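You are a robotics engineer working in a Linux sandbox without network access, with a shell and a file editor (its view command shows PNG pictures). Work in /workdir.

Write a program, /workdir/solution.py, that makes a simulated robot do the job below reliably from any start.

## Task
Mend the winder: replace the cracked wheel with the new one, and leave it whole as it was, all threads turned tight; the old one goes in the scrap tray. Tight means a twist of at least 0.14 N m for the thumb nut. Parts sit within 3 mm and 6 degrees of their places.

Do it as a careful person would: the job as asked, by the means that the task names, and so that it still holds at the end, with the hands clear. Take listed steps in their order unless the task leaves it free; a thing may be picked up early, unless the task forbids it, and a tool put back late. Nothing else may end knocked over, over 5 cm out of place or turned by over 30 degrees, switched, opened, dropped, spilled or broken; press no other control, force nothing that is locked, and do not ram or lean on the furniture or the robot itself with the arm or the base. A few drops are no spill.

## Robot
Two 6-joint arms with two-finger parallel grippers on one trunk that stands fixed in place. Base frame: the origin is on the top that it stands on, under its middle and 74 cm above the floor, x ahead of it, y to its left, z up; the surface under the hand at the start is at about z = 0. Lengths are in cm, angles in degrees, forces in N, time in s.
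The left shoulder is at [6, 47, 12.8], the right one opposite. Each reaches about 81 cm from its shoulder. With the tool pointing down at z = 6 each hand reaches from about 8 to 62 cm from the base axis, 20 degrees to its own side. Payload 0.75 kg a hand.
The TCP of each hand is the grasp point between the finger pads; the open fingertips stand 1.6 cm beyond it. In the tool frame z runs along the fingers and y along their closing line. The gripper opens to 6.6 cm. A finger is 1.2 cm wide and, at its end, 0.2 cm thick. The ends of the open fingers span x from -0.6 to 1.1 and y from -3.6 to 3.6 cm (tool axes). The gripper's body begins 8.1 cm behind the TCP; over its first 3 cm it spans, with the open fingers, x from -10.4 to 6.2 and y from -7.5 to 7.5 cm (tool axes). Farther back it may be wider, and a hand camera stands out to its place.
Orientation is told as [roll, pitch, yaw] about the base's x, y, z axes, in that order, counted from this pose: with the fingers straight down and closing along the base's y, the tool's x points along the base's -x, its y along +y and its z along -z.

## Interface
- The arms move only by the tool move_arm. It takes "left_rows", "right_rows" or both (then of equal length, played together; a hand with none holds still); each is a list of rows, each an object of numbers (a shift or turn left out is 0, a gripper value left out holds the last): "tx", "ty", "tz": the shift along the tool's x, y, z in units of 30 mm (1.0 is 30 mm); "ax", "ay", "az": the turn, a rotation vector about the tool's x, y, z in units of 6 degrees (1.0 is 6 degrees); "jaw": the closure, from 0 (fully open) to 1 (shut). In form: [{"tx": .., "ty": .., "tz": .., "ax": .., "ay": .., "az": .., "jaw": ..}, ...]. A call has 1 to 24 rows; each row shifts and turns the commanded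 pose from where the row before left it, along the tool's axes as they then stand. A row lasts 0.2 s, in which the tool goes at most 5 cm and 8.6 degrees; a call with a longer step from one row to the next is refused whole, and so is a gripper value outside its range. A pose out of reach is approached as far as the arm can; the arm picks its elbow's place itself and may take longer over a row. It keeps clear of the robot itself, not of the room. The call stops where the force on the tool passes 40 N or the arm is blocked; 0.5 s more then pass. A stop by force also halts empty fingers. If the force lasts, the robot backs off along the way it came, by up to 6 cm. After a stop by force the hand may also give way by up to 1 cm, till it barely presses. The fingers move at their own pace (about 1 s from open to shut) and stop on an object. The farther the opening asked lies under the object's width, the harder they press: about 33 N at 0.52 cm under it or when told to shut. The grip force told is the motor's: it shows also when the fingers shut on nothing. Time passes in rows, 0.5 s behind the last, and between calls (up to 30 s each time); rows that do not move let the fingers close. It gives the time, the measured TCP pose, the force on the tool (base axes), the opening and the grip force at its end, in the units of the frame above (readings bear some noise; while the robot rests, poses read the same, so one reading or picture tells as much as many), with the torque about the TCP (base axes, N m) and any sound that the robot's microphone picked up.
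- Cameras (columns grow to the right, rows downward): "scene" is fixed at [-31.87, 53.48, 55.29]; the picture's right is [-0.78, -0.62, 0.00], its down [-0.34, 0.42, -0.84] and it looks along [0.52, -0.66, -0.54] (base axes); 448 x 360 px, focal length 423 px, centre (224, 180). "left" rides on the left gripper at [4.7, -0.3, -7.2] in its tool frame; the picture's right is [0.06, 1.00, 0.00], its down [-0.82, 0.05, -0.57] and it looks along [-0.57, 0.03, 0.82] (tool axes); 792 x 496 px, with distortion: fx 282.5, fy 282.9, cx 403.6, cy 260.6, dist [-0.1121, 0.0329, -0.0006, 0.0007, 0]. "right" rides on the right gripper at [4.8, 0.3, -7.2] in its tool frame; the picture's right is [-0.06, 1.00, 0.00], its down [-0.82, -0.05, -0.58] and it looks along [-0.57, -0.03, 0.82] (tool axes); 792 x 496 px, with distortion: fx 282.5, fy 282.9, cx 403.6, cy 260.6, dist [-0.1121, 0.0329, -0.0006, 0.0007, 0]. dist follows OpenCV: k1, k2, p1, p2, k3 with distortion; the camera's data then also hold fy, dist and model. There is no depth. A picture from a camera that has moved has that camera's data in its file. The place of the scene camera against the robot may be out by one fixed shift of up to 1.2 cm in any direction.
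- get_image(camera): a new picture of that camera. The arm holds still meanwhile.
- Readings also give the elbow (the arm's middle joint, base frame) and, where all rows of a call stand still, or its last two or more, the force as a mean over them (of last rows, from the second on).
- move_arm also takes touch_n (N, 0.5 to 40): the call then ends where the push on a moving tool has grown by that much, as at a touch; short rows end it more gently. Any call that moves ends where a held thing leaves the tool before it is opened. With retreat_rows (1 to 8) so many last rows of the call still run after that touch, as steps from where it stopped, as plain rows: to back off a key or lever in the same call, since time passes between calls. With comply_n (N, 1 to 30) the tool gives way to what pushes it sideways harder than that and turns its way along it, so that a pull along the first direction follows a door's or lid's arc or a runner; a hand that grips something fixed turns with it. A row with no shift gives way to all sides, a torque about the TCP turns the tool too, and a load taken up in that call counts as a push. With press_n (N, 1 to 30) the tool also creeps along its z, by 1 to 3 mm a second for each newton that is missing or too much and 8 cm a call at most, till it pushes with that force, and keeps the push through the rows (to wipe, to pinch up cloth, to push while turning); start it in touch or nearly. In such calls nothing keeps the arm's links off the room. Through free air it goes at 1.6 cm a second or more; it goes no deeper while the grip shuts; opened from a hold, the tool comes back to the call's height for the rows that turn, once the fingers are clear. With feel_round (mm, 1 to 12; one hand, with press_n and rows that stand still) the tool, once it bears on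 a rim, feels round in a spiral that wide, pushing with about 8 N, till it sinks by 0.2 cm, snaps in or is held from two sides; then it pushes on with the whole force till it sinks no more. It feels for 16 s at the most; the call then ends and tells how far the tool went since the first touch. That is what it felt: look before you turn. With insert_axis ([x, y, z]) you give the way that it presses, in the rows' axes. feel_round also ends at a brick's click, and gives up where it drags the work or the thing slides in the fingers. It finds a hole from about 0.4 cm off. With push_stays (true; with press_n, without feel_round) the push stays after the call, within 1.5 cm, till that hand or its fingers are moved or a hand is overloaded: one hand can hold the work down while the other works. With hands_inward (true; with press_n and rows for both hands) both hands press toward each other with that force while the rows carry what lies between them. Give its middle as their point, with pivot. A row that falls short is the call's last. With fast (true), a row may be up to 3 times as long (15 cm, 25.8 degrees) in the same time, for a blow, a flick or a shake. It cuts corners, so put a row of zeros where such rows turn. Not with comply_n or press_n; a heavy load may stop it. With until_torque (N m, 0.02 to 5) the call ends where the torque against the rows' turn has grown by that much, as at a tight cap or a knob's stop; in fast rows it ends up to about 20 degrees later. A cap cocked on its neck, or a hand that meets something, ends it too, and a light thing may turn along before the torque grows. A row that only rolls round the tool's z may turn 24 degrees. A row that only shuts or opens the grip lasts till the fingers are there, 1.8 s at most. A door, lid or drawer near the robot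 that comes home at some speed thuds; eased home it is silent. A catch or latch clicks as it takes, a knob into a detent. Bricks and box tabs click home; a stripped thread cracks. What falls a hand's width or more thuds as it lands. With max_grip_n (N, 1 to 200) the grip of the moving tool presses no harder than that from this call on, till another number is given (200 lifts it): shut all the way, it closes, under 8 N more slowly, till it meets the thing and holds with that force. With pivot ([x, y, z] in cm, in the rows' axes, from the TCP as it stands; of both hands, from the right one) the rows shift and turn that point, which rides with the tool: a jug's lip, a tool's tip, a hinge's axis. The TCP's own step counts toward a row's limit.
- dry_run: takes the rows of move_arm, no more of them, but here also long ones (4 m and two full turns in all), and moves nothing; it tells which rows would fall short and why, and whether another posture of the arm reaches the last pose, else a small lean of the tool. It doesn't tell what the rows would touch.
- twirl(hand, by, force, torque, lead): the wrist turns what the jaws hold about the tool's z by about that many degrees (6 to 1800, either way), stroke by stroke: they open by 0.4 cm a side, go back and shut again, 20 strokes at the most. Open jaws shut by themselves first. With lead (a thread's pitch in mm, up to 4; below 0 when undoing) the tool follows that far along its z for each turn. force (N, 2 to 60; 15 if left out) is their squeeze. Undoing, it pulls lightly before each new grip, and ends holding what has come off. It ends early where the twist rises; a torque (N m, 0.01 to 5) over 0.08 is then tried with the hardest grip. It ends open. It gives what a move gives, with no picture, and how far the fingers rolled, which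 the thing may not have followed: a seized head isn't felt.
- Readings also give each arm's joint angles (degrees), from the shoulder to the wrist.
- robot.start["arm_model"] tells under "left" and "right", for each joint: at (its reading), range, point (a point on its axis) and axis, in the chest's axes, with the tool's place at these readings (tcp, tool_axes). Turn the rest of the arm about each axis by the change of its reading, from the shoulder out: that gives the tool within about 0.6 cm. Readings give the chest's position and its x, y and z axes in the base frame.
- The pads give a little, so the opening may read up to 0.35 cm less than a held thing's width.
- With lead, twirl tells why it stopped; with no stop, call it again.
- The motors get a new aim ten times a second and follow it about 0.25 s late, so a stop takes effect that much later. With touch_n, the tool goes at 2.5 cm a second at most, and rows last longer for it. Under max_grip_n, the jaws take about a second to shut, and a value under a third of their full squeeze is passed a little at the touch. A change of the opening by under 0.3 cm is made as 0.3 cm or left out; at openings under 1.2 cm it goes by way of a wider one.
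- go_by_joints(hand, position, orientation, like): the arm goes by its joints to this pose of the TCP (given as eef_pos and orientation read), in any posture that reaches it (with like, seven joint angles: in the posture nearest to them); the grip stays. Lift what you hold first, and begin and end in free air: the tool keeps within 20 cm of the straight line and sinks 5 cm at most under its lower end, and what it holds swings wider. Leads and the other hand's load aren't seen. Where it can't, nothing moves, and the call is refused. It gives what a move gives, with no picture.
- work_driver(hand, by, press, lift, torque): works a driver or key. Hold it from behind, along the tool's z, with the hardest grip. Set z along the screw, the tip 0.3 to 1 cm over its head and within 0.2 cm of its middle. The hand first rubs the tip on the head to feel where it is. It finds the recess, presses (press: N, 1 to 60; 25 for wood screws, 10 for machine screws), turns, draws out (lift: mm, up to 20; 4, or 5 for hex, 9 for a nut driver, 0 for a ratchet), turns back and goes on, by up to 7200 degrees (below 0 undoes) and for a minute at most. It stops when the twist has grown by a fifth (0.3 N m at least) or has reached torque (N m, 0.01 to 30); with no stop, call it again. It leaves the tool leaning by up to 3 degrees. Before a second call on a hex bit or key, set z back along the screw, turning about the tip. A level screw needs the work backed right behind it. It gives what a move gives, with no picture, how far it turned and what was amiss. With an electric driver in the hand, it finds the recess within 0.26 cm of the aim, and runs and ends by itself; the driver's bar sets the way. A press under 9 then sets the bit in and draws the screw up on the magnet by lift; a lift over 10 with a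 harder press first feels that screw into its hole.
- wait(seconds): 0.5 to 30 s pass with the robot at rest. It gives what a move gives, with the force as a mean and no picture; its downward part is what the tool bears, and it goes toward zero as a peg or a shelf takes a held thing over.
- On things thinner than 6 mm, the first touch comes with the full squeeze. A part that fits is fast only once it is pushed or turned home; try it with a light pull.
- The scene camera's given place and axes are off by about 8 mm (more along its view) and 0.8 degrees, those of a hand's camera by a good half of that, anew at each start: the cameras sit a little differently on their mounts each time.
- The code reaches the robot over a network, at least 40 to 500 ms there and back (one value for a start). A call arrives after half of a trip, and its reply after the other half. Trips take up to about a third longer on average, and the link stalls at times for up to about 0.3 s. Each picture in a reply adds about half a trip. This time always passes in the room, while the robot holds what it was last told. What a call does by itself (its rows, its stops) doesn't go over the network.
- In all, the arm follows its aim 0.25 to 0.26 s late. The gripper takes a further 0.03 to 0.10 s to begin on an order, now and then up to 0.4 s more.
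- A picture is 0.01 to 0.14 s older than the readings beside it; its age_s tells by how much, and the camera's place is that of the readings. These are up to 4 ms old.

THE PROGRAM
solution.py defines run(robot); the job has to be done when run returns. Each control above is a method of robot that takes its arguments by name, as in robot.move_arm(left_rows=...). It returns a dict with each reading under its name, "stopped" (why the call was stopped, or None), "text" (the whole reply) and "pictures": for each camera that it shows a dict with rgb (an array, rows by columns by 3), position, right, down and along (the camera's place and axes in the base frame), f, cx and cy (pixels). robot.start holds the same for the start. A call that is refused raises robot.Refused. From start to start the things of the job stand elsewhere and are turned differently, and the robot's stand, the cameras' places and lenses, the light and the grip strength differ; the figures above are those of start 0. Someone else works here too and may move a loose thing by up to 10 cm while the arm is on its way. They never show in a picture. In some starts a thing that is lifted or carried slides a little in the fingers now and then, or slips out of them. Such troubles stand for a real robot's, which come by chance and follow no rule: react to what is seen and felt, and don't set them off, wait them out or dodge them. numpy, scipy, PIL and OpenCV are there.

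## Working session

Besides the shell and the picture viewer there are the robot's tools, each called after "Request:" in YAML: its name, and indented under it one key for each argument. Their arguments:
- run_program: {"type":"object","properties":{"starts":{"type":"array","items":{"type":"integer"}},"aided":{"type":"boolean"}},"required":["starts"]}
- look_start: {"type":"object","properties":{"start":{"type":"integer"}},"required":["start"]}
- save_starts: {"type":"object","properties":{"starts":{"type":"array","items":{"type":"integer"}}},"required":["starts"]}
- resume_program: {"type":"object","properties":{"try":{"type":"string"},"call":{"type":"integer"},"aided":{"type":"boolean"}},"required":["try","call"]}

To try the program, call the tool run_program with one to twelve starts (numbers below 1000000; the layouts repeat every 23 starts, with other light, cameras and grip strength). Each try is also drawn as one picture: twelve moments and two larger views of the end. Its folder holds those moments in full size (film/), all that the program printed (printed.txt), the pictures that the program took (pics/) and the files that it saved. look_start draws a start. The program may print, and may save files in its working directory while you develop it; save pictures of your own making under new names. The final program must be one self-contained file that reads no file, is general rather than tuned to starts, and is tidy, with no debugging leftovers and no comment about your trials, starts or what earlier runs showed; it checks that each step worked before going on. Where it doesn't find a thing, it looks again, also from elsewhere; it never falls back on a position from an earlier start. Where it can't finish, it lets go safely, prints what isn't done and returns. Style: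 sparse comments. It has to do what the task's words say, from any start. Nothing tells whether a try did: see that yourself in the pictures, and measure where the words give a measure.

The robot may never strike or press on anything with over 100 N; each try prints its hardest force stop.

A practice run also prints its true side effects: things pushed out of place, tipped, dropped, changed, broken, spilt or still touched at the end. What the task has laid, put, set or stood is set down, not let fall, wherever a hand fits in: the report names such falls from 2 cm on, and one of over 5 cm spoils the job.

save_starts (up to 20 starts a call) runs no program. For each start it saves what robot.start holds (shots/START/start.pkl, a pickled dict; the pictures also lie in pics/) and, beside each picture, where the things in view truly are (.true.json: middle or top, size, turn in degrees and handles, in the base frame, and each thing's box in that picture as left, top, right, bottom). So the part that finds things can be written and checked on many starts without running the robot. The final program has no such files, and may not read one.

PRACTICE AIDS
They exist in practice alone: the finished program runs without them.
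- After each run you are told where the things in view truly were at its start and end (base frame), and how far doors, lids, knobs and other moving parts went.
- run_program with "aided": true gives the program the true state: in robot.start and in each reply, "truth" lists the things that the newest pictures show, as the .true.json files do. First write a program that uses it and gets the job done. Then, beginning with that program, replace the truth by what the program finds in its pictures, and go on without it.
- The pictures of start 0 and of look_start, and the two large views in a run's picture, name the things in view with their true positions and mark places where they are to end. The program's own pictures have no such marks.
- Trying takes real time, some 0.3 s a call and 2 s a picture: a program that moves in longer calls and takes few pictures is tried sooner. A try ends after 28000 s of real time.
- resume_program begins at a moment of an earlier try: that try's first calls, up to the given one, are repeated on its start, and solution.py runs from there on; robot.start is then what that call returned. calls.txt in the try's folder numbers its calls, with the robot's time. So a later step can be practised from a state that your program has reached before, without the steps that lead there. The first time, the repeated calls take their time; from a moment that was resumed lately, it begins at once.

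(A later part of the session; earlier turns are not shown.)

```bash
cd /workdir; cat dev/slips.py | head -40; for r in 018 021 022 023 028 029 031; do python3 dev/slips.py $r 2>&1 | cut -c1-200; done
```

```text
import sys,glob,re
for d in sorted(glob.glob('/workdir/runs/0*_start*')):
    if sys.argv[1:] and d.split('/')[-1][:3]<sys.argv[1]: continue
    try: L=open(d+'/log.txt').read().split('\n')
    except: continue
    for i,l in enumerate(L):
        m=re.search(r'MISS in (\w+) : the (.*) slipped out',l)
        if not m: continue
        pos=next((re.search(r'\] [lr] (\[[^\]]*\])',x)[1] for x in L[i::-1] if re.search(r'\] [lr] \[',x)),'')
        step=next((x.split()[0] for x in L[i::-1] if re.match(r'[A-Z_]+ ',x)),'')
        nxt=next((x for x in L[i:] if re.search('(search|refit) +'+m[2],x)),'')
        est=re.search(r'(True|False)(.*)',nxt)
        print(d.split('/')[-1].replace('_start',':'),m[2][-6:],step,m[1],re.sub(' +',' ',pos),'->',re.sub(' +',' ',est[0]) if est else None)
020:0 bridge PUT_ON thread [18.28 27.2 12.37] -> False TRUE [17.8 31. 0. ] yaw -86 tilt 46
021:20 bridge TAKE_OFF take [13.84 0.25 10.78] -> False TRUEw [-0.1 0.07 3.6 ] yaw 0 tilt 0
021:8 mb nut TAKE_OFF take [19.64 0.73 12.64] -> False TRUEw [-0. -0. 7.] yaw -176 tilt 0
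021:9 mb nut TAKE_OFF take [16.36 -5.1 12.51] -> True [9.96 3.14 0.1 ] [ -0.8 0.9 104.6] TRUEw [-0.01 -0.02 7. ] yaw 98 tilt 0
022:102 crank TAKE_OFF take [13.87 1.39 12.1 ] -> True w[0.04 0.02 5.36] [0. 0. 7.5] TRUEw [ 0.07 -0.02 5.3 ] yaw 8 tilt 0
022:111 crank TAKE_OFF carry [19.7 12.73 12.13] -> True [20.53 4.34 0.83] [ 2.2 -5. -103.6] TRUE [20.28 4.96 -0.3 ] yaw -103 tilt 30
022:111  wheel RECOVER carry [ 19.5 -11.29 13.71] -> True [ 20.45 -13.58 1.87] [24.1 11.1 2.4] TRUE [ 20.2 -14.6 -0.4] yaw -49 tilt 27
022:111 bridge PUT_ON thread [ 32.69 -33.25 9.51] -> True [ 38.68 -36.63 0.04] [ 0. 0. -98.4] TRUE [ 38. -36.6 0. ] yaw -98 tilt 0
023:112  wheel PUT_ON take [ 13.79 -31.52 9.25] -> True [ 13.12 -32.52 0.64] [ 7.6 -5. -0.3] TRUE [ 13.6 -32.9 -0.2] yaw 46 tilt 10
023:120 bridge PUT_ON take [48.67 41.25 7.72] -> True [48.02 41.49 0.09] [ 0. 0. -166.] TRUE [48.5 41.4 0. ] yaw -166 tilt 0
028:120  wheel THROW_OUT take [17.65 5.74 9.56] -> True w[ 0.03 -0.12 1.95] [-2. 8.5 84.4] TRUEw [-0.01 -0.04 1.8 ] yaw 2 tilt 0
029:125 crank TAKE_OFF take [14.34 1.73 11.91] -> True [10.43 9.48 0.58] [ 1.2 -12.9 -61.6] TRUE [10.38 9.52 -0.1 ] yaw -60 tilt 19
029:126 bridge TAKE_OFF carry [19.77 19.07 10.99] -> True [17.71 14.7 -0.21] [ 0. 0. -64.7] TRUE [18.1 15. 0. ] yaw -64 tilt 0
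029:131 mb nut PUT_ON mount [ 23.17 -28.37 11.44] -> True [ 25.23 -34.27 -0.13] [0. 0. 0.] TRUE [ 24.3 -33.9 0. ] yaw 175 tilt 0
029:132 bridge TAKE_OFF take [15.61 1.55 10.07] -> True w[ 0.03 -0.12 3.62] [0. 0. 0.] TRUEw [-0.01 -0.02 3.6 ] yaw 0 tilt 0
029:135 bridge TAKE_OFF carry [20.42 20.56 10.47] -> True [19.69 9.16 0.93] [ -4.9 -11. -80.8] TRUE [20.3 9.4 0. ] yaw 99 tilt 165
030:136 mb nut TAKE_OFF carry [17.72 23.29 10.85] -> True [14.21 19.39 0.03] [0. 0. 0.] TRUE [14.3 19.4 0. ] yaw 145 tilt 180
030:136 crank TAKE_OFF carry [17.98 19.43 10.92] -> True [18.12 11.43 1.21] [ -0.2 -6. -108.2] TRUE [18.02 11.58 -0.2 ] yaw -109 tilt 10
030:136  wheel THROW_OUT take [18.68 2.29 14.2 ] -> True w[-0.06 -0.02 1.77] [ 0. 0. 81.1] TRUEw [-0.04 -0.02 1.8 ] yaw 1 tilt 0
030:136 bridge PUT_ON mount [20.91 24.38 10.99] -> True [27.04 29.39 1.03] [-10. 0.7 -75. ] TRUE [27.1 29.3 0. ] yaw -76 tilt 13
030:136 bridge PUT_ON mount [24.87 29.85 10.54] -> True [26.61 31.92 0.03] [ 0. 0. 30.5] TRUE [26.7 31.8 0. ] yaw 31 tilt 0
030:136 mb nut PUT_ON mount [15.71 16.58 10.97] -> True [14.8 18.74 -0.27] [0. 0. 0.1] TRUE [14.8 18.8 0. ] yaw 151 tilt 180
030:137 crank TAKE_OFF carry [ 28.04 -40.01 7.36] -> True [ 22.99 -34.04 -0.07] [0. 0. 2.4] TRUE [ 24.35 -34.28 0. ] yaw 2 tilt 0
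030:137 bridge TAKE_OFF carry [21.67 18.82 10.03] -> True [19.3 12.74 2.37] [ 0. 0. -71.4] TRUE [20.1 13.3 2.6] yaw -70 tilt 0
030:137  wheel PUT_ON mount [ 18.37 -17.13 13.43] -> True [ 20.57 -22.17 0.53] [0. 0. 0.] TRUE [ 22. -21.9 0.8] yaw 20 tilt 0
030:137 bridge RECOVER carry [15.12 -1.73 11.46] -> True w[-0.46 0.05 4.53] [ -0.1 -26.2 -5.6] TRUEw [-0.62 0.06 3.7 ] yaw -5 tilt 25
030:137 crank PUT_ON mount [14.81 -2.24 11.81] -> True [13.16 -8.01 0.09] [ 5. 8.6 -36.6] TRUE [14.43 -7.34 1.1 ] yaw -38 tilt 27
030:138 mb nut TAKE_OFF set_down [38.19 31.4 6.29] -> True [36.61 31.26 -0.09] [0. 0. 0.] TRUE [37. 31.1 0. ] yaw -49 tilt 0
030:138 crank TAKE_OFF carry [23.4 23.86 10.09] -> True [25.08 12.47 0.13] [ 0. 0. -178.6] TRUE [25.05 12.2 0. ] yaw 180 tilt 0
030:138 bridge TAKE_OFF carry [32.38 36.61 7.91] -> True [27.88 31.23 -0.11] [ 0.2 -7. -91. ] TRUE [28.1 31.3 0. ] yaw -92 tilt 0
030:138  wheel PUT_ON take [ 19.33 -24.28 9.83] -> True [ 19.24 -24.44 0.84] [0. 0. 0.] TRUE [ 19.1 -24.7 0.8] yaw -13 tilt 0
030:138  wheel PUT_ON mount [18.47 0.46 14.05] -> True [17.57 -4.58 4.29] [ 0. 0. -0.] TRUE [17.9 -4.7 4.3] yaw -59 tilt 0
030:139 mb nut TAKE_OFF carry [21. 21.18 10.78] -> True [23.48 16.58 -0.03] [ 0. 0. -0.] TRUE [23. 16.6 0. ] yaw -43 tilt 180
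030:139 crank TAKE_OFF take [16.08 6.24 12.26] -> True w[-0.03 -0.05 5.46] [0. 0. 1.3] TRUEw [-0. -0.01 5.3 ] yaw 1 tilt 0
030:139 crank TAKE_OFF carry [31.26 31.31 7.71] -> True [27.21 29.85 0.05] [ 0. 0. -48.4] TRUE [26.78 29.8 0. ] yaw -47 tilt 0
030:139 bridge TAKE_OFF carry [23.95 29.8 8.89] -> True [16.96 24.19 1.39] [ 8.3 -0.4 -148.2] TRUE [16.6 24.2 0.4] yaw -147 tilt 10
030:139  wheel THROW_OUT take [16.09 5.77 13.95] -> True w[-0.05 -0. 1.78] [ 0. 0. 101.] TRUEw [-0.04 -0.03 1.8 ] yaw 2 tilt 0
030:139  wheel THROW_OUT carry [16.08 24.74 9.56] -> True [13.87 23.16 2.12] [ 2.7 -22.9 -0.9] TRUE [12.7 23. -0.2] yaw -115 tilt 23
030:139  wheel PUT_ON take [ 19.25 -16.75 12.1 ] -> True [ 18.71 -16.41 0.79] [0. 0. 0.] TRUE [ 18.3 -16.6 0.8] yaw 38 tilt 0
030:140 bridge TAKE_OFF carry [21.92 11.19 12.07] -> True [22.37 10.64 -0.12] [ 0. 0. -103.2] TRUE [22. 10.4 0. ] yaw 77 tilt 180
030:140  wheel THROW_OUT set_down [17.73 21.4 7.65] -> True [17.32 21.43 0.34] [ 0. 0. -0.] TRUE [17.1 21. 0.4] yaw -108 tilt 0
030:140  wheel PUT_ON mount [19.98 -1.96 14.11] -> True [ 16.77 -12.84 0.98] [11.6 -4.8 -0.5] TRUE [ 16.2 -13.5 -0.3] yaw 136 tilt 13
030:140  wheel PUT_ON mount [19.44 -8.4 13.87] -> True [ 16.55 -12.85 1.02] [11.6 -5. -0.5] TRUE [ 16. -13.5 -0.4] yaw 130 tilt 13
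030:140 bridge PUT_ON mount [39.22 33.96 8.44] -> True [45.38 34.65 -0.13] [ 0. 0. -179.2] TRUE [45.2 34. 0. ] yaw 1 tilt 180
030:140 crank PUT_ON mount [ 22.16 -21.1 12.34] -> True [ 18.25 -27.59 0.33] [ 0. 0. -141.9] TRUE [ 17.87 -27.54 0.8 ] yaw -142 tilt 0
030:140 crank PUT_ON mount [19.84 1.83 12.12] -> False TRUE [24.33 -7.88 -0.9 ] yaw -149 tilt 90
030:141 mb nut TAKE_OFF carry [22.97 24.55 9.74] -> True [21.07 17.24 0.66] [ 0. 0. -0.] TRUE [21.8 16.9 0.4] yaw -118 tilt 0
030:141 crank TAKE_OFF carry [20.62 7.98 12.39] -> True w[-0.11 -0.11 6.04] [-2.1 -7.6 1.3] TRUEw [-0.31 0.05 4.2 ] yaw 1 tilt 13
030:141 crank TAKE_OFF carry [39.28 28.85 7.68] -> True [35.04 27.57 2.73] [ 54.9 18.9 -170.2] TRUE [34.16 29.2 -0.7 ] yaw -169 tilt 90
030:141 bridge TAKE_OFF carry [ 22.66 -31.67 9.49] -> True [ 22.45 -24.34 0.8 ] [ 0. 0. -151.] TRUE [ 22.9 -24.5 0.8] yaw -150 tilt 0
030:141  wheel THROW_OUT carry [21.79 21.03 9.14] -> True [22.8 22.02 0.53] [0. 0. 0.] TRUE [23.2 22. 0.4] yaw -142 tilt 0
030:142 mb nut TAKE_OFF carry [22.62 26.72 9.52] -> True [21.65 28.47 -0.03] [0. 0. 0.] TRUE [22.3 28.7 0.4] yaw 32 tilt 180
030:142  wheel PUT_ON mount [13.91 -9.8 13.21] -> True [ 10.6 -15.82 0.5 ] [0. 0. 0.] TRUE [ 10.9 -15.9 0. ] yaw 164 tilt 5
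030:142  wheel RECOVER carry [12.88 3.11 14.03] -> True w[0. 0.01 1.9 ] [ 0. 0. 85.9] TRUEw [0.09 0. 1.8 ] yaw -107 tilt 0
030:142 bridge PUT_ON mount [31.94 33.15 9.33] -> True [39.18 37.6 0.25] [ 0. 0. -91.7] TRUE [40. 37.9 0. ] yaw -92 tilt 0
030:142 crank PUT_ON mount [18.11 19.54 13.49] -> True [19.67 23.54 1.96] [ 0. 0. -116.8] TRUE [20.65 23.71 1.8 ] yaw -117 tilt 5
030:142 crank PUT_ON mount [16.58 18.04 11.99] -> True [19.31 22.18 1.89] [ 0. 0. -110.5] TRUE [20.2 22.39 1.8 ] yaw -111 tilt 5
030:142 mb nut PUT_ON mount [12.56 12.83 14.51] -> True [12.2 12.31 -0.23] [0. 0. 0.] TRUE [13.1 12.5 0. ] yaw 109 tilt 180
030:143 mb nut TAKE_OFF set_down [32.33 31.42 5.88] -> True [31.9 31.28 -0.18] [0. 0. 0.] TRUE [31.8 31.1 0. ] yaw -144 tilt 0
030:143 crank TAKE_OFF carry [30.86 38.92 7.18] -> True [27.01 35.58 0.23] [ -5.5 -0.7 -140.7] TRUE [26.97 35.16 0. ] yaw -142 tilt 0
030:143 bridge TAKE_OFF take [18.06 5.55 11.38] -> True w[ 0. -0.05 3.61] [5.6 0.8 0. ] TRUEw [ 0.08 -0.05 3.6 ] yaw -0 tilt 0
030:143  wheel THROW_OUT take [17.69 5.71 10.2 ] -> True w[ 0.02 -0.01 1.87] [ 0. 0. 84.2] TRUEw [ 0.08 -0.05 1.8 ] yaw -6 tilt 0
030:143  wheel THROW_OUT throw_out [14.61 15.59 14.21] -> True [15.22 13.45 1.03] [-12.7 -1.9 0.2] TRUE [15. 14.3 -0.4] yaw -117 tilt 14
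030:143  wheel THROW_OUT take [15.45 13.92 13.42] -> True [15.02 13.77 1.01] [-12.2 -2.2 0.2] TRUE [14.7 14.6 -0.4] yaw -115 tilt 13
030:144 mb nut TAKE_OFF carry [ 18.89 -29.23 10.41] -> True [ 19.73 -25.29 0.39] [ 0. 0. -0.] TRUE [ 19.9 -24.8 0.8] yaw -59 tilt 0
030:144 crank TAKE_OFF carry [ 25.21 -35.66 8.91] -> True [ 22.64 -30.39 3.73] [ 8.1 -0.3 -142.4] TRUE [ 22.78 -29.85 4.3 ] yaw -140 tilt 0
030:144 bridge TAKE_OFF carry [ 22.46 -21.96 12.29] -> True [ 23.54 -19.03 -0.18] [ 0. 0. -100.5] TRUE [ 23.4 -18.5 0. ] yaw -100 tilt 23
030:144 bridge TAKE_OFF carry [ 24.45 -29.18 11.07] -> True [ 23.42 -20.18 -0.17] [ 0. 0. -104.3] TRUE [ 23.3 -19.8 0. ] yaw -103 tilt 0
030:144  wheel THROW_OUT throw_out [16.22 3.96 14.36] -> True [16.48 1.72 1.06] [ -2.4 -11.2 0.2] TRUE [15.7 2.1 -0.2] yaw -173 tilt 13
030:144  wheel RECOVER carry [24.02 -4.68 14.03] -> True w[0.03 0.03 2.05] [ 0. 0. 101.2] TRUEw [ 0.06 -0.01 1.8 ] yaw 82 tilt 0
030:145 mb nut TAKE_OFF carry [ 25.43 -37.09 8.84] -> True [ 23.35 -40.69 -0.12] [0. 0. 0.] TRUE [ 22.9 -40.2 0. ] yaw 146 tilt 180
030:145 crank TAKE_OFF carry [ 18.87 -11.64 12.58] -> True w[-0.05 0.02 5.23] [0. 0. 1.6] TRUEw [ 0.07 -0.02 5.3 ] yaw 1 tilt 0
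030:145 crank TAKE_OFF take [17.61 -5.74 12.27] -> True [21.3 -4.31 3.05] [ 5.4 -3.2 -60. ] TRUE [19.78 -3.87 1.8 ] yaw -59 tilt 180
030:145 crank TAKE_OFF take [20.9 -4.22 12.02] -> True [20.76 -4.24 2.8 ] [ 0. 0. -53.1] TRUE [19.54 -3.73 1.8 ] yaw -52 tilt 180
030:145  wheel THROW_OUT throw_out [18.96 -1.27 14.1 ] -> True [18.01 5.48 1.98] [8. 0.5 0. ] TRUE [16.8 5.6 0. ] yaw 79 tilt 180
031:146 crank TAKE_OFF carry [21.54 17.6 9.93] -> True [19.98 9.32 1.38] [-102.8 -2.5 -1. ] TRUE [21.25 12.01 -0.7 ] yaw 1 tilt 90
021:20 bridge TAKE_OFF take [13.84 0.25 10.78] -> False TRUEw [-0.1 0.07 3.6 ] yaw 0 tilt 0
021:8 mb nut TAKE_OFF take [19.64 0.73 12.64] -> False TRUEw [-0. -0. 7.] yaw -176 tilt 0
021:9 mb nut TAKE_OFF take [16.36 -5.1 12.51] -> True [9.96 3.14 0.1 ] [ -0.8 0.9 104.6] TRUEw [-0.01 -0.02 7. ] yaw 98 tilt 0
022:102 crank TAKE_OFF take [13.87 1.39 12.1 ] -> True w[0.04 0.02 5.36] [0. 0. 7.5] TRUEw [ 0.07 -0.02 5.3 ] yaw 8 tilt 0
022:111 crank TAKE_OFF carry [19.7 12.73 12.13] -> True [20.53 4.34 0.83] [ 2.2 -5. -103.6] TRUE [20.28 4.96 -0.3 ] yaw -103 tilt 30
022:111  wheel RECOVER carry [ 19.5 -11.29 13.71] -> True [ 20.45 -13.58 1.87] [24.1 11.1 2.4] TRUE [ 20.2 -14.6 -0.4] yaw -49 tilt 27
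022:111 bridge PUT_ON thread [ 32.69 -33.25 9.51] -> True [ 38.68 -36.63 0.04] [ 0. 0. -98.4] TRUE [ 38. -36.6 0. ] yaw -98 tilt 0
023:112  wheel PUT_ON take [ 13.79 -31.52 9.25] -> True [ 13.12 -32.52 0.64] [ 7.6 -5. -0.3] TRUE [ 13.6 -32.9 -0.2] yaw 46 tilt 10
023:120 bridge PUT_ON take [48.67 41.25 7.72] -> True [48.02 41.49 0.09] [ 0. 0. -166.] TRUE [48.5 41.4 0. ] yaw -166 tilt 0
028:120  wheel THROW_OUT take [17.65 5.74 9.56] -> True w[ 0.03 -0.12 1.95] [-2. 8.5 84.4] TRUEw [-0.01 -0.04 1.8 ] yaw 2 tilt 0
029:125 crank TAKE_OFF take [14.34 1.73 11.91] -> True [10.43 9.48 0.58] [ 1.2 -12.9 -61.6] TRUE [10.38 9.52 -0.1 ] yaw -60 tilt 19
029:126 bridge TAKE_OFF carry [19.77 19.07 10.99] -> True [17.71 14.7 -0.21] [ 0. 0. -64.7] TRUE [18.1 15. 0. ] yaw -64 tilt 0
029:131 mb nut PUT_ON mount [ 23.17 -28.37 11.44] -> True [ 25.23 -34.27 -0.13] [0. 0. 0.] TRUE [ 24.3 -33.9 0. ] yaw 175 tilt 0
029:132 bridge TAKE_OFF take [15.61 1.55 10.07] -> True w[ 0.03 -0.12 3.62] [0. 0. 0.] TRUEw [-0.01 -0.02 3.6 ] yaw 0 tilt 0
029:135 bridge TAKE_OFF carry [20.42 20.56 10.47] -> True [19.69 9.16 0.93] [ -4.9 -11. -80.8] TRUE [20.3 9.4 0. ] yaw 99 tilt 165
030:136 mb nut TAKE_OFF carry [17.72 23.29 10.85] -> True [14.21 19.39 0.03] [0. 0. 0.] TRUE [14.3 19.4 0. ] yaw 145 tilt 180
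030:136 crank TAKE_OFF carry [17.98 19.43 10.92] -> True [18.12 11.43 1.21] [ -0.2 -6. -108.2] TRUE [18.02 11.58 -0.2 ] yaw -109 tilt 10
030:136  wheel THROW_OUT take [18.68 2.29 14.2 ] -> True w[-0.06 -0.02 1.77] [ 0. 0. 81.1] TRUEw [-0.04 -0.02 1.8 ] yaw 1 tilt 0
030:136 bridge PUT_ON mount [20.91 24.38 10.99] -> True [27.04 29.39 1.03] [-10. 0.7 -75. ] TRUE [27.1 29.3 0. ] yaw -76 tilt 13
030:136 bridge PUT_ON mount [24.87 29.85 10.54] -> True [26.61 31.92 0.03] [ 0. 0. 30.5] TRUE [26.7 31.8 0. ] yaw 31 tilt 0
030:136 mb nut PUT_ON mount [15.71 16.58 10.97] -> True [14.8 18.74 -0.27] [0. 0. 0.1] TRUE [14.8 18.8 0. ] yaw 151 tilt 180
030:137 crank TAKE_OFF carry [ 28.04 -40.01 7.36] -> True [ 22.99 -34.04 -0.07] [0. 0. 2.4] TRUE [ 24.35 -34.28 0. ] yaw 2 tilt 0
030:137 bridge TAKE_OFF carry [21.67 18.82 10.03] -> True [19.3 12.74 2.37] [ 0. 0. -71.4] TRUE [20.1 13.3 2.6] yaw -70 tilt 0
030:137  wheel PUT_ON mount [ 18.37 -17.13 13.43] -> True [ 20.57 -22.17 0.53] [0. 0. 0.] TRUE [ 22. -21.9 0.8] yaw 20 tilt 0
030:137 bridge RECOVER carry [15.12 -1.73 11.46] -> True w[-0.46 0.05 4.53] [ -0.1 -26.2 -5.6] TRUEw [-0.62 0.06 3.7 ] yaw -5 tilt 25
030:137 crank PUT_ON mount [14.81 -2.24 11.81] -> True [13.16 -8.01 0.09] [ 5. 8.6 -36.6] TRUE [14.43 -7.34 1.1 ] yaw -38 tilt 27
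030:138 mb nut TAKE_OFF set_down [38.19 31.4 6.29] -> True [36.61 31.26 -0.09] [0. 0. 0.] TRUE [37. 31.1 0. ] yaw -49 tilt 0
030:138 crank TAKE_OFF carry [23.4 23.86 10.09] -> True [25.08 12.47 0.13] [ 0. 0. -178.6] TRUE [25.05 12.2 0. ] yaw 180 tilt 0
030:138 bridge TAKE_OFF carry [32.38 36.61 7.91] -> True [27.88 31.23 -0.11] [ 0.2 -7. -91. ] TRUE [28.1 31.3 0. ] yaw -92 tilt 0
030:138  wheel PUT_ON take [ 19.33 -24.28 9.83] -> True [ 19.24 -24.44 0.84] [0. 0. 0.] TRUE [ 19.1 -24.7 0.8] yaw -13 tilt 0
030:138  wheel PUT_ON mount [18.47 0.46 14.05] -> True [17.57 -4.58 4.29] [ 0. 0. -0.] TRUE [17.9 -4.7 4.3] yaw -59 tilt 0
030:139 mb nut TAKE_OFF carry [21. 21.18 10.78] -> True [23.48 16.58 -0.03] [ 0. 0. -0.] TRUE [23. 16.6 0. ] yaw -43 tilt 180
030:139 crank TAKE_OFF take [16.08 6.24 12.26] -> True w[-0.03 -0.05 5.46] [0. 0. 1.3] TRUEw [-0. -0.01 5.3 ] yaw 1 tilt 0
030:139 crank TAKE_OFF carry [31.26 31.31 7.71] -> True [27.21 29.85 0.05] [ 0. 0. -48.4] TRUE [26.78 29.8 0. ] yaw -47 tilt 0
030:139 bridge TAKE_OFF carry [23.95 29.8 8.89] -> True [16.96 24.19 1.39] [ 8.3 -0.4 -148.2] TRUE [16.6 24.2 0.4] yaw -147 tilt 10
030:139  wheel THROW_OUT take [16.09 5.77 13.95] -> True w[-0.05 -0. 1.78] [ 0. 0. 101.] TRUEw [-0.04 -0.03 1.8 ] yaw 2 tilt 0
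< truncated lines 126-320 >
...7 ] yaw -5 tilt 25
030:137 crank PUT_ON mount [14.81 -2.24 11.81] -> True [13.16 -8.01 0.09] [ 5. 8.6 -36.6] TRUE [14.43 -7.34 1.1 ] yaw -38 tilt 27
030:138 mb nut TAKE_OFF set_down [38.19 31.4 6.29] -> True [36.61 31.26 -0.09] [0. 0. 0.] TRUE [37. 31.1 0. ] yaw -49 tilt 0
030:138 crank TAKE_OFF carry [23.4 23.86 10.09] -> True [25.08 12.47 0.13] [ 0. 0. -178.6] TRUE [25.05 12.2 0. ] yaw 180 tilt 0
030:138 bridge TAKE_OFF carry [32.38 36.61 7.91] -> True [27.88 31.23 -0.11] [ 0.2 -7. -91. ] TRUE [28.1 31.3 0. ] yaw -92 tilt 0
030:138  wheel PUT_ON take [ 19.33 -24.28 9.83] -> True [ 19.24 -24.44 0.84] [0. 0. 0.] TRUE [ 19.1 -24.7 0.8] yaw -13 tilt 0
030:138  wheel PUT_ON mount [18.47 0.46 14.05] -> True [17.57 -4.58 4.29] [ 0. 0. -0.] TRUE [17.9 -4.7 4.3] yaw -59 tilt 0
030:139 mb nut TAKE_OFF carry [21. 21.18 10.78] -> True [23.48 16.58 -0.03] [ 0. 0. -0.] TRUE [23. 16.6 0. ] yaw -43 tilt 180
030:139 crank TAKE_OFF take [16.08 6.24 12.26] -> True w[-0.03 -0.05 5.46] [0. 0. 1.3] TRUEw [-0. -0.01 5.3 ] yaw 1 tilt 0
030:139 crank TAKE_OFF carry [31.26 31.31 7.71] -> True [27.21 29.85 0.05] [ 0. 0. -48.4] TRUE [26.78 29.8 0. ] yaw -47 tilt 0
030:139 bridge TAKE_OFF carry [23.95 29.8 8.89] -> True [16.96 24.19 1.39] [ 8.3 -0.4 -148.2] TRUE [16.6 24.2 0.4] yaw -147 tilt 10
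030:139  wheel THROW_OUT take [16.09 5.77 13.95] -> True w[-0.05 -0. 1.78] [ 0. 0. 101.] TRUEw [-0.04 -0.03 1.8 ] yaw 2 tilt 0
030:139  wheel THROW_OUT carry [16.08 24.74 9.56] -> True [13.87 23.16 2.12] [ 2.7 -22.9 -0.9] TRUE [12.7 23. -0.2] yaw -115 tilt 23
030:139  wheel PUT_ON take [ 19.25 -16.75 12.1 ] -> True [ 18.71 -16.41 0.79] [0. 0. 0.] TRUE [ 18.3 -16.6 0.8] yaw 38 tilt 0
030:140 bridge TAKE_OFF carry [21.92 11.19 12.07] -> True [22.37 10.64 -0.12] [ 0. 0. -103.2] TRUE [22. 10.4 0. ] yaw 77 tilt 180
030:140  wheel THROW_OUT set_down [17.73 21.4 7.65] -> True [17.32 21.43 0.34] [ 0. 0. -0.] TRUE [17.1 21. 0.4] yaw -108 tilt 0
030:140  wheel PUT_ON mount [19.98 -1.96 14.11] -> True [ 16.77 -12.84 0.98] [11.6 -4.8 -0.5] TRUE [ 16.2 -13.5 -0.3] yaw 136 tilt 13
030:140  wheel PUT_ON mount [19.44 -8.4 13.87] -> True [ 16.55 -12.85 1.02] [11.6 -5. -0.5] TRUE [ 16. -13.5 -0.4] yaw 130 tilt 13
030:140 bridge PUT_ON mount [39.22 33.96 8.44] -> True [45.38 34.65 -0.13] [ 0. 0. -179.2] TRUE [45.2 34. 0. ] yaw 1 tilt 180
030:140 crank PUT_ON mount [ 22.16 -21.1 12.34] -> True [ 18.25 -27.59 0.33] [ 0. 0. -141.9] TRUE [ 17.87 -27.54 0.8 ] yaw -142 tilt 0
030:140 crank PUT_ON mount [19.84 1.83 12.12] -> False TRUE [24.33 -7.88 -0.9 ] yaw -149 tilt 90
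030:141 mb nut TAKE_OFF carry [22.97 24.55 9.74] -> True [21.07 17.24 0.66] [ 0. 0. -0.] TRUE [21.8 16.9 0.4] yaw -118 tilt 0
030:141 crank TAKE_OFF carry [20.62 7.98 12.39] -> True w[-0.11 -0.11 6.04] [-2.1 -7.6 1.3] TRUEw [-0.31 0.05 4.2 ] yaw 1 tilt 13
030:141 crank TAKE_OFF carry [39.28 28.85 7.68] -> True [35.04 27.57 2.73] [ 54.9 18.9 -170.2] TRUE [34.16 29.2 -0.7 ] yaw -169 tilt 90
030:141 bridge TAKE_OFF carry [ 22.66 -31.67 9.49] -> True [ 22.45 -24.34 0.8 ] [ 0. 0. -151.] TRUE [ 22.9 -24.5 0.8] yaw -150 tilt 0
030:141  wheel THROW_OUT carry [21.79 21.03 9.14] -> True [22.8 22.02 0.53] [0. 0. 0.] TRUE [23.2 22. 0.4] yaw -142 tilt 0
030:142 mb nut TAKE_OFF carry [22.62 26.72 9.52] -> True [21.65 28.47 -0.03] [0. 0. 0.] TRUE [22.3 28.7 0.4] yaw 32 tilt 180
030:142  wheel PUT_ON mount [13.91 -9.8 13.21] -> True [ 10.6 -15.82 0.5 ] [0. 0. 0.] TRUE [ 10.9 -15.9 0. ] yaw 164 tilt 5
030:142  wheel RECOVER carry [12.88 3.11 14.03] -> True w[0. 0.01 1.9 ] [ 0. 0. 85.9] TRUEw [0.09 0. 1.8 ] yaw -107 tilt 0
030:142 bridge PUT_ON mount [31.94 33.15 9.33] -> True [39.18 37.6 0.25] [ 0. 0. -91.7] TRUE [40. 37.9 0. ] yaw -92 tilt 0
030:142 crank PUT_ON mount [18.11 19.54 13.49] -> True [19.67 23.54 1.96] [ 0. 0. -116.8] TRUE [20.65 23.71 1.8 ] yaw -117 tilt 5
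030:142 crank PUT_ON mount [16.58 18.04 11.99] -> True [19.31 22.18 1.89] [ 0. 0. -110.5] TRUE [20.2 22.39 1.8 ] yaw -111 tilt 5
030:142 mb nut PUT_ON mount [12.56 12.83 14.51] -> True [12.2 12.31 -0.23] [0. 0. 0.] TRUE [13.1 12.5 0. ] yaw 109 tilt 180
030:143 mb nut TAKE_OFF set_down [32.33 31.42 5.88] -> True [31.9 31.28 -0.18] [0. 0. 0.] TRUE [31.8 31.1 0. ] yaw -144 tilt 0
030:143 crank TAKE_OFF carry [30.86 38.92 7.18] -> True [27.01 35.58 0.23] [ -5.5 -0.7 -140.7] TRUE [26.97 35.16 0. ] yaw -142 tilt 0
030:143 bridge TAKE_OFF take [18.06 5.55 11.38] -> True w[ 0. -0.05 3.61] [5.6 0.8 0. ] TRUEw [ 0.08 -0.05 3.6 ] yaw -0 tilt 0
030:143  wheel THROW_OUT take [17.69 5.71 10.2 ] -> True w[ 0.02 -0.01 1.87] [ 0. 0. 84.2] TRUEw [ 0.08 -0.05 1.8 ] yaw -6 tilt 0
030:143  wheel THROW_OUT throw_out [14.61 15.59 14.21] -> True [15.22 13.45 1.03] [-12.7 -1.9 0.2] TRUE [15. 14.3 -0.4] yaw -117 tilt 14
030:143  wheel THROW_OUT take [15.45 13.92 13.42] -> True [15.02 13.77 1.01] [-12.2 -2.2 0.2] TRUE [14.7 14.6 -0.4] yaw -115 tilt 13
030:144 mb nut TAKE_OFF carry [ 18.89 -29.23 10.41] -> True [ 19.73 -25.29 0.39] [ 0. 0. -0.] TRUE [ 19.9 -24.8 0.8] yaw -59 tilt 0
030:144 crank TAKE_OFF carry [ 25.21 -35.66 8.91] -> True [ 22.64 -30.39 3.73] [ 8.1 -0.3 -142.4] TRUE [ 22.78 -29.85 4.3 ] yaw -140 tilt 0
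030:144 bridge TAKE_OFF carry [ 22.46 -21.96 12.29] -> True [ 23.54 -19.03 -0.18] [ 0. 0. -100.5] TRUE [ 23.4 -18.5 0. ] yaw -100 tilt 23
030:144 bridge TAKE_OFF carry [ 24.45 -29.18 11.07] -> True [ 23.42 -20.18 -0.17] [ 0. 0. -104.3] TRUE [ 23.3 -19.8 0. ] yaw -103 tilt 0
030:144  wheel THROW_OUT throw_out [16.22 3.96 14.36] -> True [16.48 1.72 1.06] [ -2.4 -11.2 0.2] TRUE [15.7 2.1 -0.2] yaw -173 tilt 13
030:144  wheel RECOVER carry [24.02 -4.68 14.03] -> True w[0.03 0.03 2.05] [ 0. 0. 101.2] TRUEw [ 0.06 -0.01 1.8 ] yaw 82 tilt 0
030:145 mb nut TAKE_OFF carry [ 25.43 -37.09 8.84] -> True [ 23.35 -40.69 -0.12] [0. 0. 0.] TRUE [ 22.9 -40.2 0. ] yaw 146 tilt 180
030:145 crank TAKE_OFF carry [ 18.87 -11.64 12.58] -> True w[-0.05 0.02 5.23] [0. 0. 1.6] TRUEw [ 0.07 -0.02 5.3 ] yaw 1 tilt 0
030:145 crank TAKE_OFF take [17.61 -5.74 12.27] -> True [21.3 -4.31 3.05] [ 5.4 -3.2 -60. ] TRUE [19.78 -3.87 1.8 ] yaw -59 tilt 180
030:145 crank TAKE_OFF take [20.9 -4.22 12.02] -> True [20.76 -4.24 2.8 ] [ 0. 0. -53.1] TRUE [19.54 -3.73 1.8 ] yaw -52 tilt 180
030:145  wheel THROW_OUT throw_out [18.96 -1.27 14.1 ] -> True [18.01 5.48 1.98] [8. 0.5 0. ] TRUE [16.8 5.6 0. ] yaw 79 tilt 180
031:146 crank TAKE_OFF carry [21.54 17.6 9.93] -> True [19.98 9.32 1.38] [-102.8 -2.5 -1. ] TRUE [21.25 12.01 -0.7 ] yaw 1 tilt 90
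029:125 crank TAKE_OFF take [14.34 1.73 11.91] -> True [10.43 9.48 0.58] [ 1.2 -12.9 -61.6] TRUE [10.38 9.52 -0.1 ] yaw -60 tilt 19
029:126 bridge TAKE_OFF carry [19.77 19.07 10.99] -> True [17.71 14.7 -0.21] [ 0. 0. -64.7] TRUE [18.1 15. 0. ] yaw -64 tilt 0
029:131 mb nut PUT_ON mount [ 23.17 -28.37 11.44] -> True [ 25.23 -34.27 -0.13] [0. 0. 0.] TRUE [ 24.3 -33.9 0. ] yaw 175 tilt 0
029:132 bridge TAKE_OFF take [15.61 1.55 10.07] -> True w[ 0.03 -0.12 3.62] [0. 0. 0.] TRUEw [-0.01 -0.02 3.6 ] yaw 0 tilt 0
029:135 bridge TAKE_OFF carry [20.42 20.56 10.47] -> True [19.69 9.16 0.93] [ -4.9 -11. -80.8] TRUE [20.3 9.4 0. ] yaw 99 tilt 165
030:136 mb nut TAKE_OFF carry [17.72 23.29 10.85] -> True [14.21 19.39 0.03] [0. 0. 0.] TRUE [14.3 19.4 0. ] yaw 145 tilt 180
030:136 crank TAKE_OFF carry [17.98 19.43 10.92] -> True [18.12 11.43 1.21] [ -0.2 -6. -108.2] TRUE [18.02 11.58 -0.2 ] yaw -109 tilt 10
030:136  wheel THROW_OUT take [18.68 2.29 14.2 ] -> True w[-0.06 -0.02 1.77] [ 0. 0. 81.1] TRUEw [-0.04 -0.02 1.8 ] yaw 1 tilt 0
030:136 bridge PUT_ON mount [20.91 24.38 10.99] -> True [27.04 29.39 1.03] [-10. 0.7 -75. ] TRUE [27.1 29.3 0. ] yaw -76 tilt 13
030:136 bridge PUT_ON mount [24.87 29.85 10.54] -> True [26.61 31.92 0.03] [ 0. 0. 30.5] TRUE [26.7 31.8 0. ] yaw 31 tilt 0
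030:136 mb nut PUT_ON mount [15.71 16.58 10.97] -> True [14.8 18.74 -0.27] [0. 0. 0.1] TRUE [14.8 18.8 0. ] yaw 151 tilt 180
030:137 crank TAKE_OFF carry [ 28.04 -40.01 7.36] -> True [ 22.99 -34.04 -0.07] [0. 0. 2.4] TRUE [ 24.35 -34.28 0. ] yaw 2 tilt 0
030:137 bridge TAKE_OFF carry [21.67 18.82 10.03] -> True [19.3 12.74 2.37] [ 0. 0. -71.4] TRUE [20.1 13.3 2.6] yaw -70 tilt 0
030:137  wheel PUT_ON mount [ 18.37 -17.13 13.43] -> True [ 20.57 -22.17 0.53] [0. 0. 0.] TRUE [ 22. -21.9 0.8] yaw 20 tilt 0
030:137 bridge RECOVER carry [15.12 -1.73 11.46] -> True w[-0.46 0.05 4.53] [ -0.1 -26.2 -5.6] TRUEw [-0.62 0.06 3.7 ] yaw -5 tilt 25
030:137 crank PUT_ON mount [14.81 -2.24 11.81] -> True [13.16 -8.01 0.09] [ 5. 8.6 -36.6] TRUE [14.43 -7.34 1.1 ] yaw -38 tilt 27
030:138 mb nut TAKE_OFF set_down [38.19 31.4 6.29] -> True [36.61 31.26 -0.09] [0. 0. 0.] TRUE [37. 31.1 0. ] yaw -49 tilt 0
030:138 crank TAKE_OFF carry [23.4 23.86 10.09] -> True [25.08 12.47 0.13] [ 0. 0. -178.6] TRUE [25.05 12.2 0. ] yaw 180 tilt 0
030:138 bridge TAKE_OFF carry [32.38 36.61 7.91] -> True [27.88 31.23 -0.11] [ 0.2 -7. -91. ] TRUE [28.1 31.3 0. ] yaw -92 tilt 0
030:138  wheel PUT_ON take [ 19.33 -24.28 9.83] -> True [ 19.24 -24.44 0.84] [0. 0. 0.] TRUE [ 19.1 -24.7 0.8] yaw -13 tilt 0
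030:138  wheel PUT_ON mount [18.47 0.46 14.05] -> True [17.57 -4.58 4.29] [ 0. 0. -0.] TRUE [17.9 -4.7 4.3] yaw -59 tilt 0
030:139 mb nut TAKE_OFF carry [21. 21.18 10.78] -> True [23.48 16.58 -0.03] [ 0. 0. -0.] TRUE [23. 16.6 0. ] yaw -43 tilt 180
030:139 crank TAKE_OFF take [16.08 6.24 12.26] -> True w[-0.03 -0.05 5.46] [0. 0. 1.3] TRUEw [-0. -0.01 5.3 ] yaw 1 tilt 0
030:139 crank TAKE_OFF carry [31.26 31.31 7.71] -> True [27.21 29.85 0.05] [ 0. 0. -48.4] TRUE [26.78 29.8 0. ] yaw -47 tilt 0
030:139 bridge TAKE_OFF carry [23.95 29.8 8.89] -> True [16.96 24.19 1.39] [ 8.3 -0.4 -148.2] TRUE [16.6 24.2 0.4] yaw -147 tilt 10
030:139  wheel THROW_OUT take [16.09 5.77 13.95] -> True w[-0.05 -0. 1.78] [ 0. 0. 101.] TRUEw [-0.04 -0.03 1.8 ] yaw 2 tilt 0
030:139  wheel THROW_OUT carry [16.08 24.74 9.56] -> True [13.87 23.16 2.12] [ 2.7 -22.9 -0.9] TRUE [12.7 23. -0.2] yaw -115 tilt 23
030:139  wheel PUT_ON take [ 19.25 -16.75 12.1 ] -> True [ 18.71 -16.41 0.79] [0. 0. 0.] TRUE [ 18.3 -16.6 0.8] yaw 38 tilt 0
030:140 bridge TAKE_OFF carry [21.92 11.19 12.07] -> True [22.37 10.64 -0.12] [ 0. 0. -103.2] TRUE [22. 10.4 0. ] yaw 77 tilt 180
030:140  wheel THROW_OUT set_down [17.73 21.4 7.65] -> True [17.32 21.43 0.34] [ 0. 0. -0.] TRUE [17.1 21. 0.4] yaw -108 tilt 0
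030:140  wheel PUT_ON mount [19.98 -1.96 14.11] -> True [ 16.77 -12.84 0.98] [11.6 -4.8 -0.5] TRUE [ 16.2 -13.5 -0.3] yaw 136 tilt 13
030:140  wheel PUT_ON mount [19.44 -8.4 13.87] -> True [ 16.55 -12.85 1.02] [11.6 -5. -0.5] TRUE [ 16. -13.5 -0.4] yaw 130 tilt 13
030:140 bridge PUT_ON mount [39.22 33.96 8.44] -> True [45.38 34.65 -0.13] [ 0. 0. -179.2] TRUE [45.2 34. 0. ] yaw 1 tilt 180
030:140 crank PUT_ON mount [ 22.16 -21.1 12.34] -> True [ 18.25 -27.59 0.33] [ 0. 0. -141.9] TRUE [ 17.87 -27.54 0.8 ] yaw -142 tilt 0
030:140 crank PUT_ON mount [19.84 1.83 12.12] -> False TRUE [24.33 -7.88 -0.9 ] yaw -149 tilt 90
030:141 mb nut TAKE_OFF carry [22.97 24.55 9.74] -> True [21.07 17.24 0.66] [ 0. 0. -0.] TRUE [21.8 16.9 0.4] yaw -118 tilt 0
030:141 crank TAKE_OFF carry [20.62 7.98 12.39] -> True w[-0.11 -0.11 6.04] [-2.1 -7.6 1.3] TRUEw [-0.31 0.05 4.2 ] yaw 1 tilt 13
030:141 crank TAKE_OFF carry [39.28 28.85 7.68] -> True [35.04 27.57 2.73] [ 54.9 18.9 -170.2] TRUE [34.16 29.2 -0.7 ] yaw -169 tilt 90
030:141 bridge TAKE_OFF carry [ 22.66 -31.67 9.49] -> True [ 22.45 -24.34 0.8 ] [ 0. 0. -151.] TRUE [ 22.9 -24.5 0.8] yaw -150 tilt 0
030:141  wheel THROW_OUT carry [21.79 21.03 9.14] -> True [22.8 22.02 0.53] [0. 0. 0.] TRUE [23.2 22. 0.4] yaw -142 tilt 0
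030:142 mb nut TAKE_OFF carry [22.62 26.72 9.52] -> True [21.65 28.47 -0.03] [0. 0. 0.] TRUE [22.3 28.7 0.4] yaw 32 tilt 180
030:142  wheel PUT_ON mount [13.91 -9.8 13.21] -> True [ 10.6 -15.82 0.5 ] [0. 0. 0.] TRUE [ 10.9 -15.9 0. ] yaw 164 tilt 5
030:142  wheel RECOVER carry [12.88 3.11 14.03] -> True w[0. 0.01 1.9 ] [ 0. 0. 85.9] TRUEw [0.09 0. 1.8 ] yaw -107 tilt 0
030:142 bridge PUT_ON mount [31.94 33.15 9.33] -> True [39.18 37.6 0.25] [ 0. 0. -91.7] TRUE [40. 37.9 0. ] yaw -92 tilt 0
030:142 crank PUT_ON mount [18.11 19.54 13.49] -> True [19.67 23.54 1.96] [ 0. 0. -116.8] TRUE [20.65 23.71 1.8 ] yaw -117 tilt 5
030:142 crank PUT_ON mount [16.58 18.04 11.99] -> True [19.31 22.18 1.89] [ 0. 0. -110.5] TRUE [20.2 22.39 1.8 ] yaw -111 tilt 5
030:142 mb nut PUT_ON mount [12.56 12.83 14.51] -> True [12.2 12.31 -0.23] [0. 0. 0.] TRUE [13.1 12.5 0. ] yaw 109 tilt 180
030:143 mb nut TAKE_OFF set_down [32.33 31.42 5.88] -> True [31.9 31.28 -0.18] [0. 0. 0.] TRUE [31.8 31.1 0. ] yaw -144 tilt 0
030:143 crank TAKE_OFF carry [30.86 38.92 7.18] -> True [27.01 35.58 0.23] [ -5.5 -0.7 -140.7] TRUE [26.97 35.16 0. ] yaw -142 tilt 0
030:143 bridge TAKE_OFF take [18.06 5.55 11.38] -> True w[ 0. -0.05 3.61] [5.6 0.8 0. ] TRUEw [ 0.08 -0.05 3.6 ] yaw -0 tilt 0
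030:143  wheel THROW_OUT take [17.69 5.71 10.2 ] -> True w[ 0.02 -0.01 1.87] [ 0. 0. 84.2] TRUEw [ 0.08 -0.05 1.8 ] yaw -6 tilt 0
030:143  wheel THROW_OUT throw_out [14.61 15.59 14.21] -> True [15.22 13.45 1.03] [-12.7 -1.9 0.2] TRUE [15. 14.3 -0.4] yaw -117 tilt 14
030:143  wheel THROW_OUT take [15.45 13.92 13.42] -> True [15.02 13.77 1.01] [-12.2 -2.2 0.2] TRUE [14.7 14.6 -0.4] yaw -115 tilt 13
030:144 mb nut TAKE_OFF carry [ 18.89 -29.23 10.41] -> True [ 19.73 -25.29 0.39] [ 0. 0. -0.] TRUE [ 19.9 -24.8 0.8] yaw -59 tilt 0
030:144 crank TAKE_OFF carry [ 25.21 -35.66 8.91] -> True [ 22.64 -30.39 3.73] [ 8.1 -0.3 -142.4] TRUE [ 22.78 -29.85 4.3 ] yaw -140 tilt 0
030:144 bridge TAKE_OFF carry [ 22.46 -21.96 12.29] -> True [ 23.54 -19.03 -0.18] [ 0. 0. -100.5] TRUE [ 23.4 -18.5 0. ] yaw -100 tilt 23
030:144 bridge TAKE_OFF carry [ 24.45 -29.18 11.07] -> True [ 23.42 -20.18 -0.17] [ 0. 0. -104.3] TRUE [ 23.3 -19.8 0. ] yaw -103 tilt 0
030:144  wheel THROW_OUT throw_out [16.22 3.96 14.36] -> True [16.48 1.72 1.06] [ -2.4 -11.2 0.2] TRUE [15.7 2.1 -0.2] yaw -173 tilt 13
030:144  wheel RECOVER carry [24.02 -4.68 14.03] -> True w[0.03 0.03 2.05] [ 0. 0. 101.2] TRUEw [ 0.06 -0.01 1.8 ] yaw 82 tilt 0
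030:145 mb nut TAKE_OFF carry [ 25.43 -37.09 8.84] -> True [ 23.35 -40.69 -0.12] [0. 0. 0.] TRUE [ 22.9 -40.2 0. ] yaw 146 tilt 180
030:145 crank TAKE_OFF carry [ 18.87 -11.64 12.58] -> True w[-0.05 0.02 5.23] [0. 0. 1.6] TRUEw [ 0.07 -0.02 5.3 ] yaw 1 tilt 0
030:145 crank TAKE_OFF take [17.61 -5.74 12.27] -> True [21.3 -4.31 3.05] [ 5.4 -3.2 -60. ] TRUE [19.78 -3.87 1.8 ] yaw -59 tilt 180
030:145 crank TAKE_OFF take [20.9 -4.22 12.02] -> True [20.76 -4.24 2.8 ] [ 0. 0. -53.1] TRUE [19.54 -3.73 1.8 ] yaw -52 tilt 180
030:145  wheel THROW_OUT throw_out [18.96 -1.27 14.1 ] -> True [18.01 5.48 1.98] [8. 0.5 0. ] TRUE [16.8 5.6 0. ] yaw 79 tilt 180
031:146 crank TAKE_OFF carry [21.54 17.6 9.93] -> True [19.98 9.32 1.38] [-102.8 -2.5 -1. ] TRUE [21.25 12.01 -0.7 ] yaw 1 tilt 90
031:146 crank TAKE_OFF carry [21.54 17.6 9.93] -> True [19.98 9.32 1.38] [-102.8 -2.5 -1. ] TRUE [21.25 12.01 -0.7 ] yaw 1 tilt 90
```

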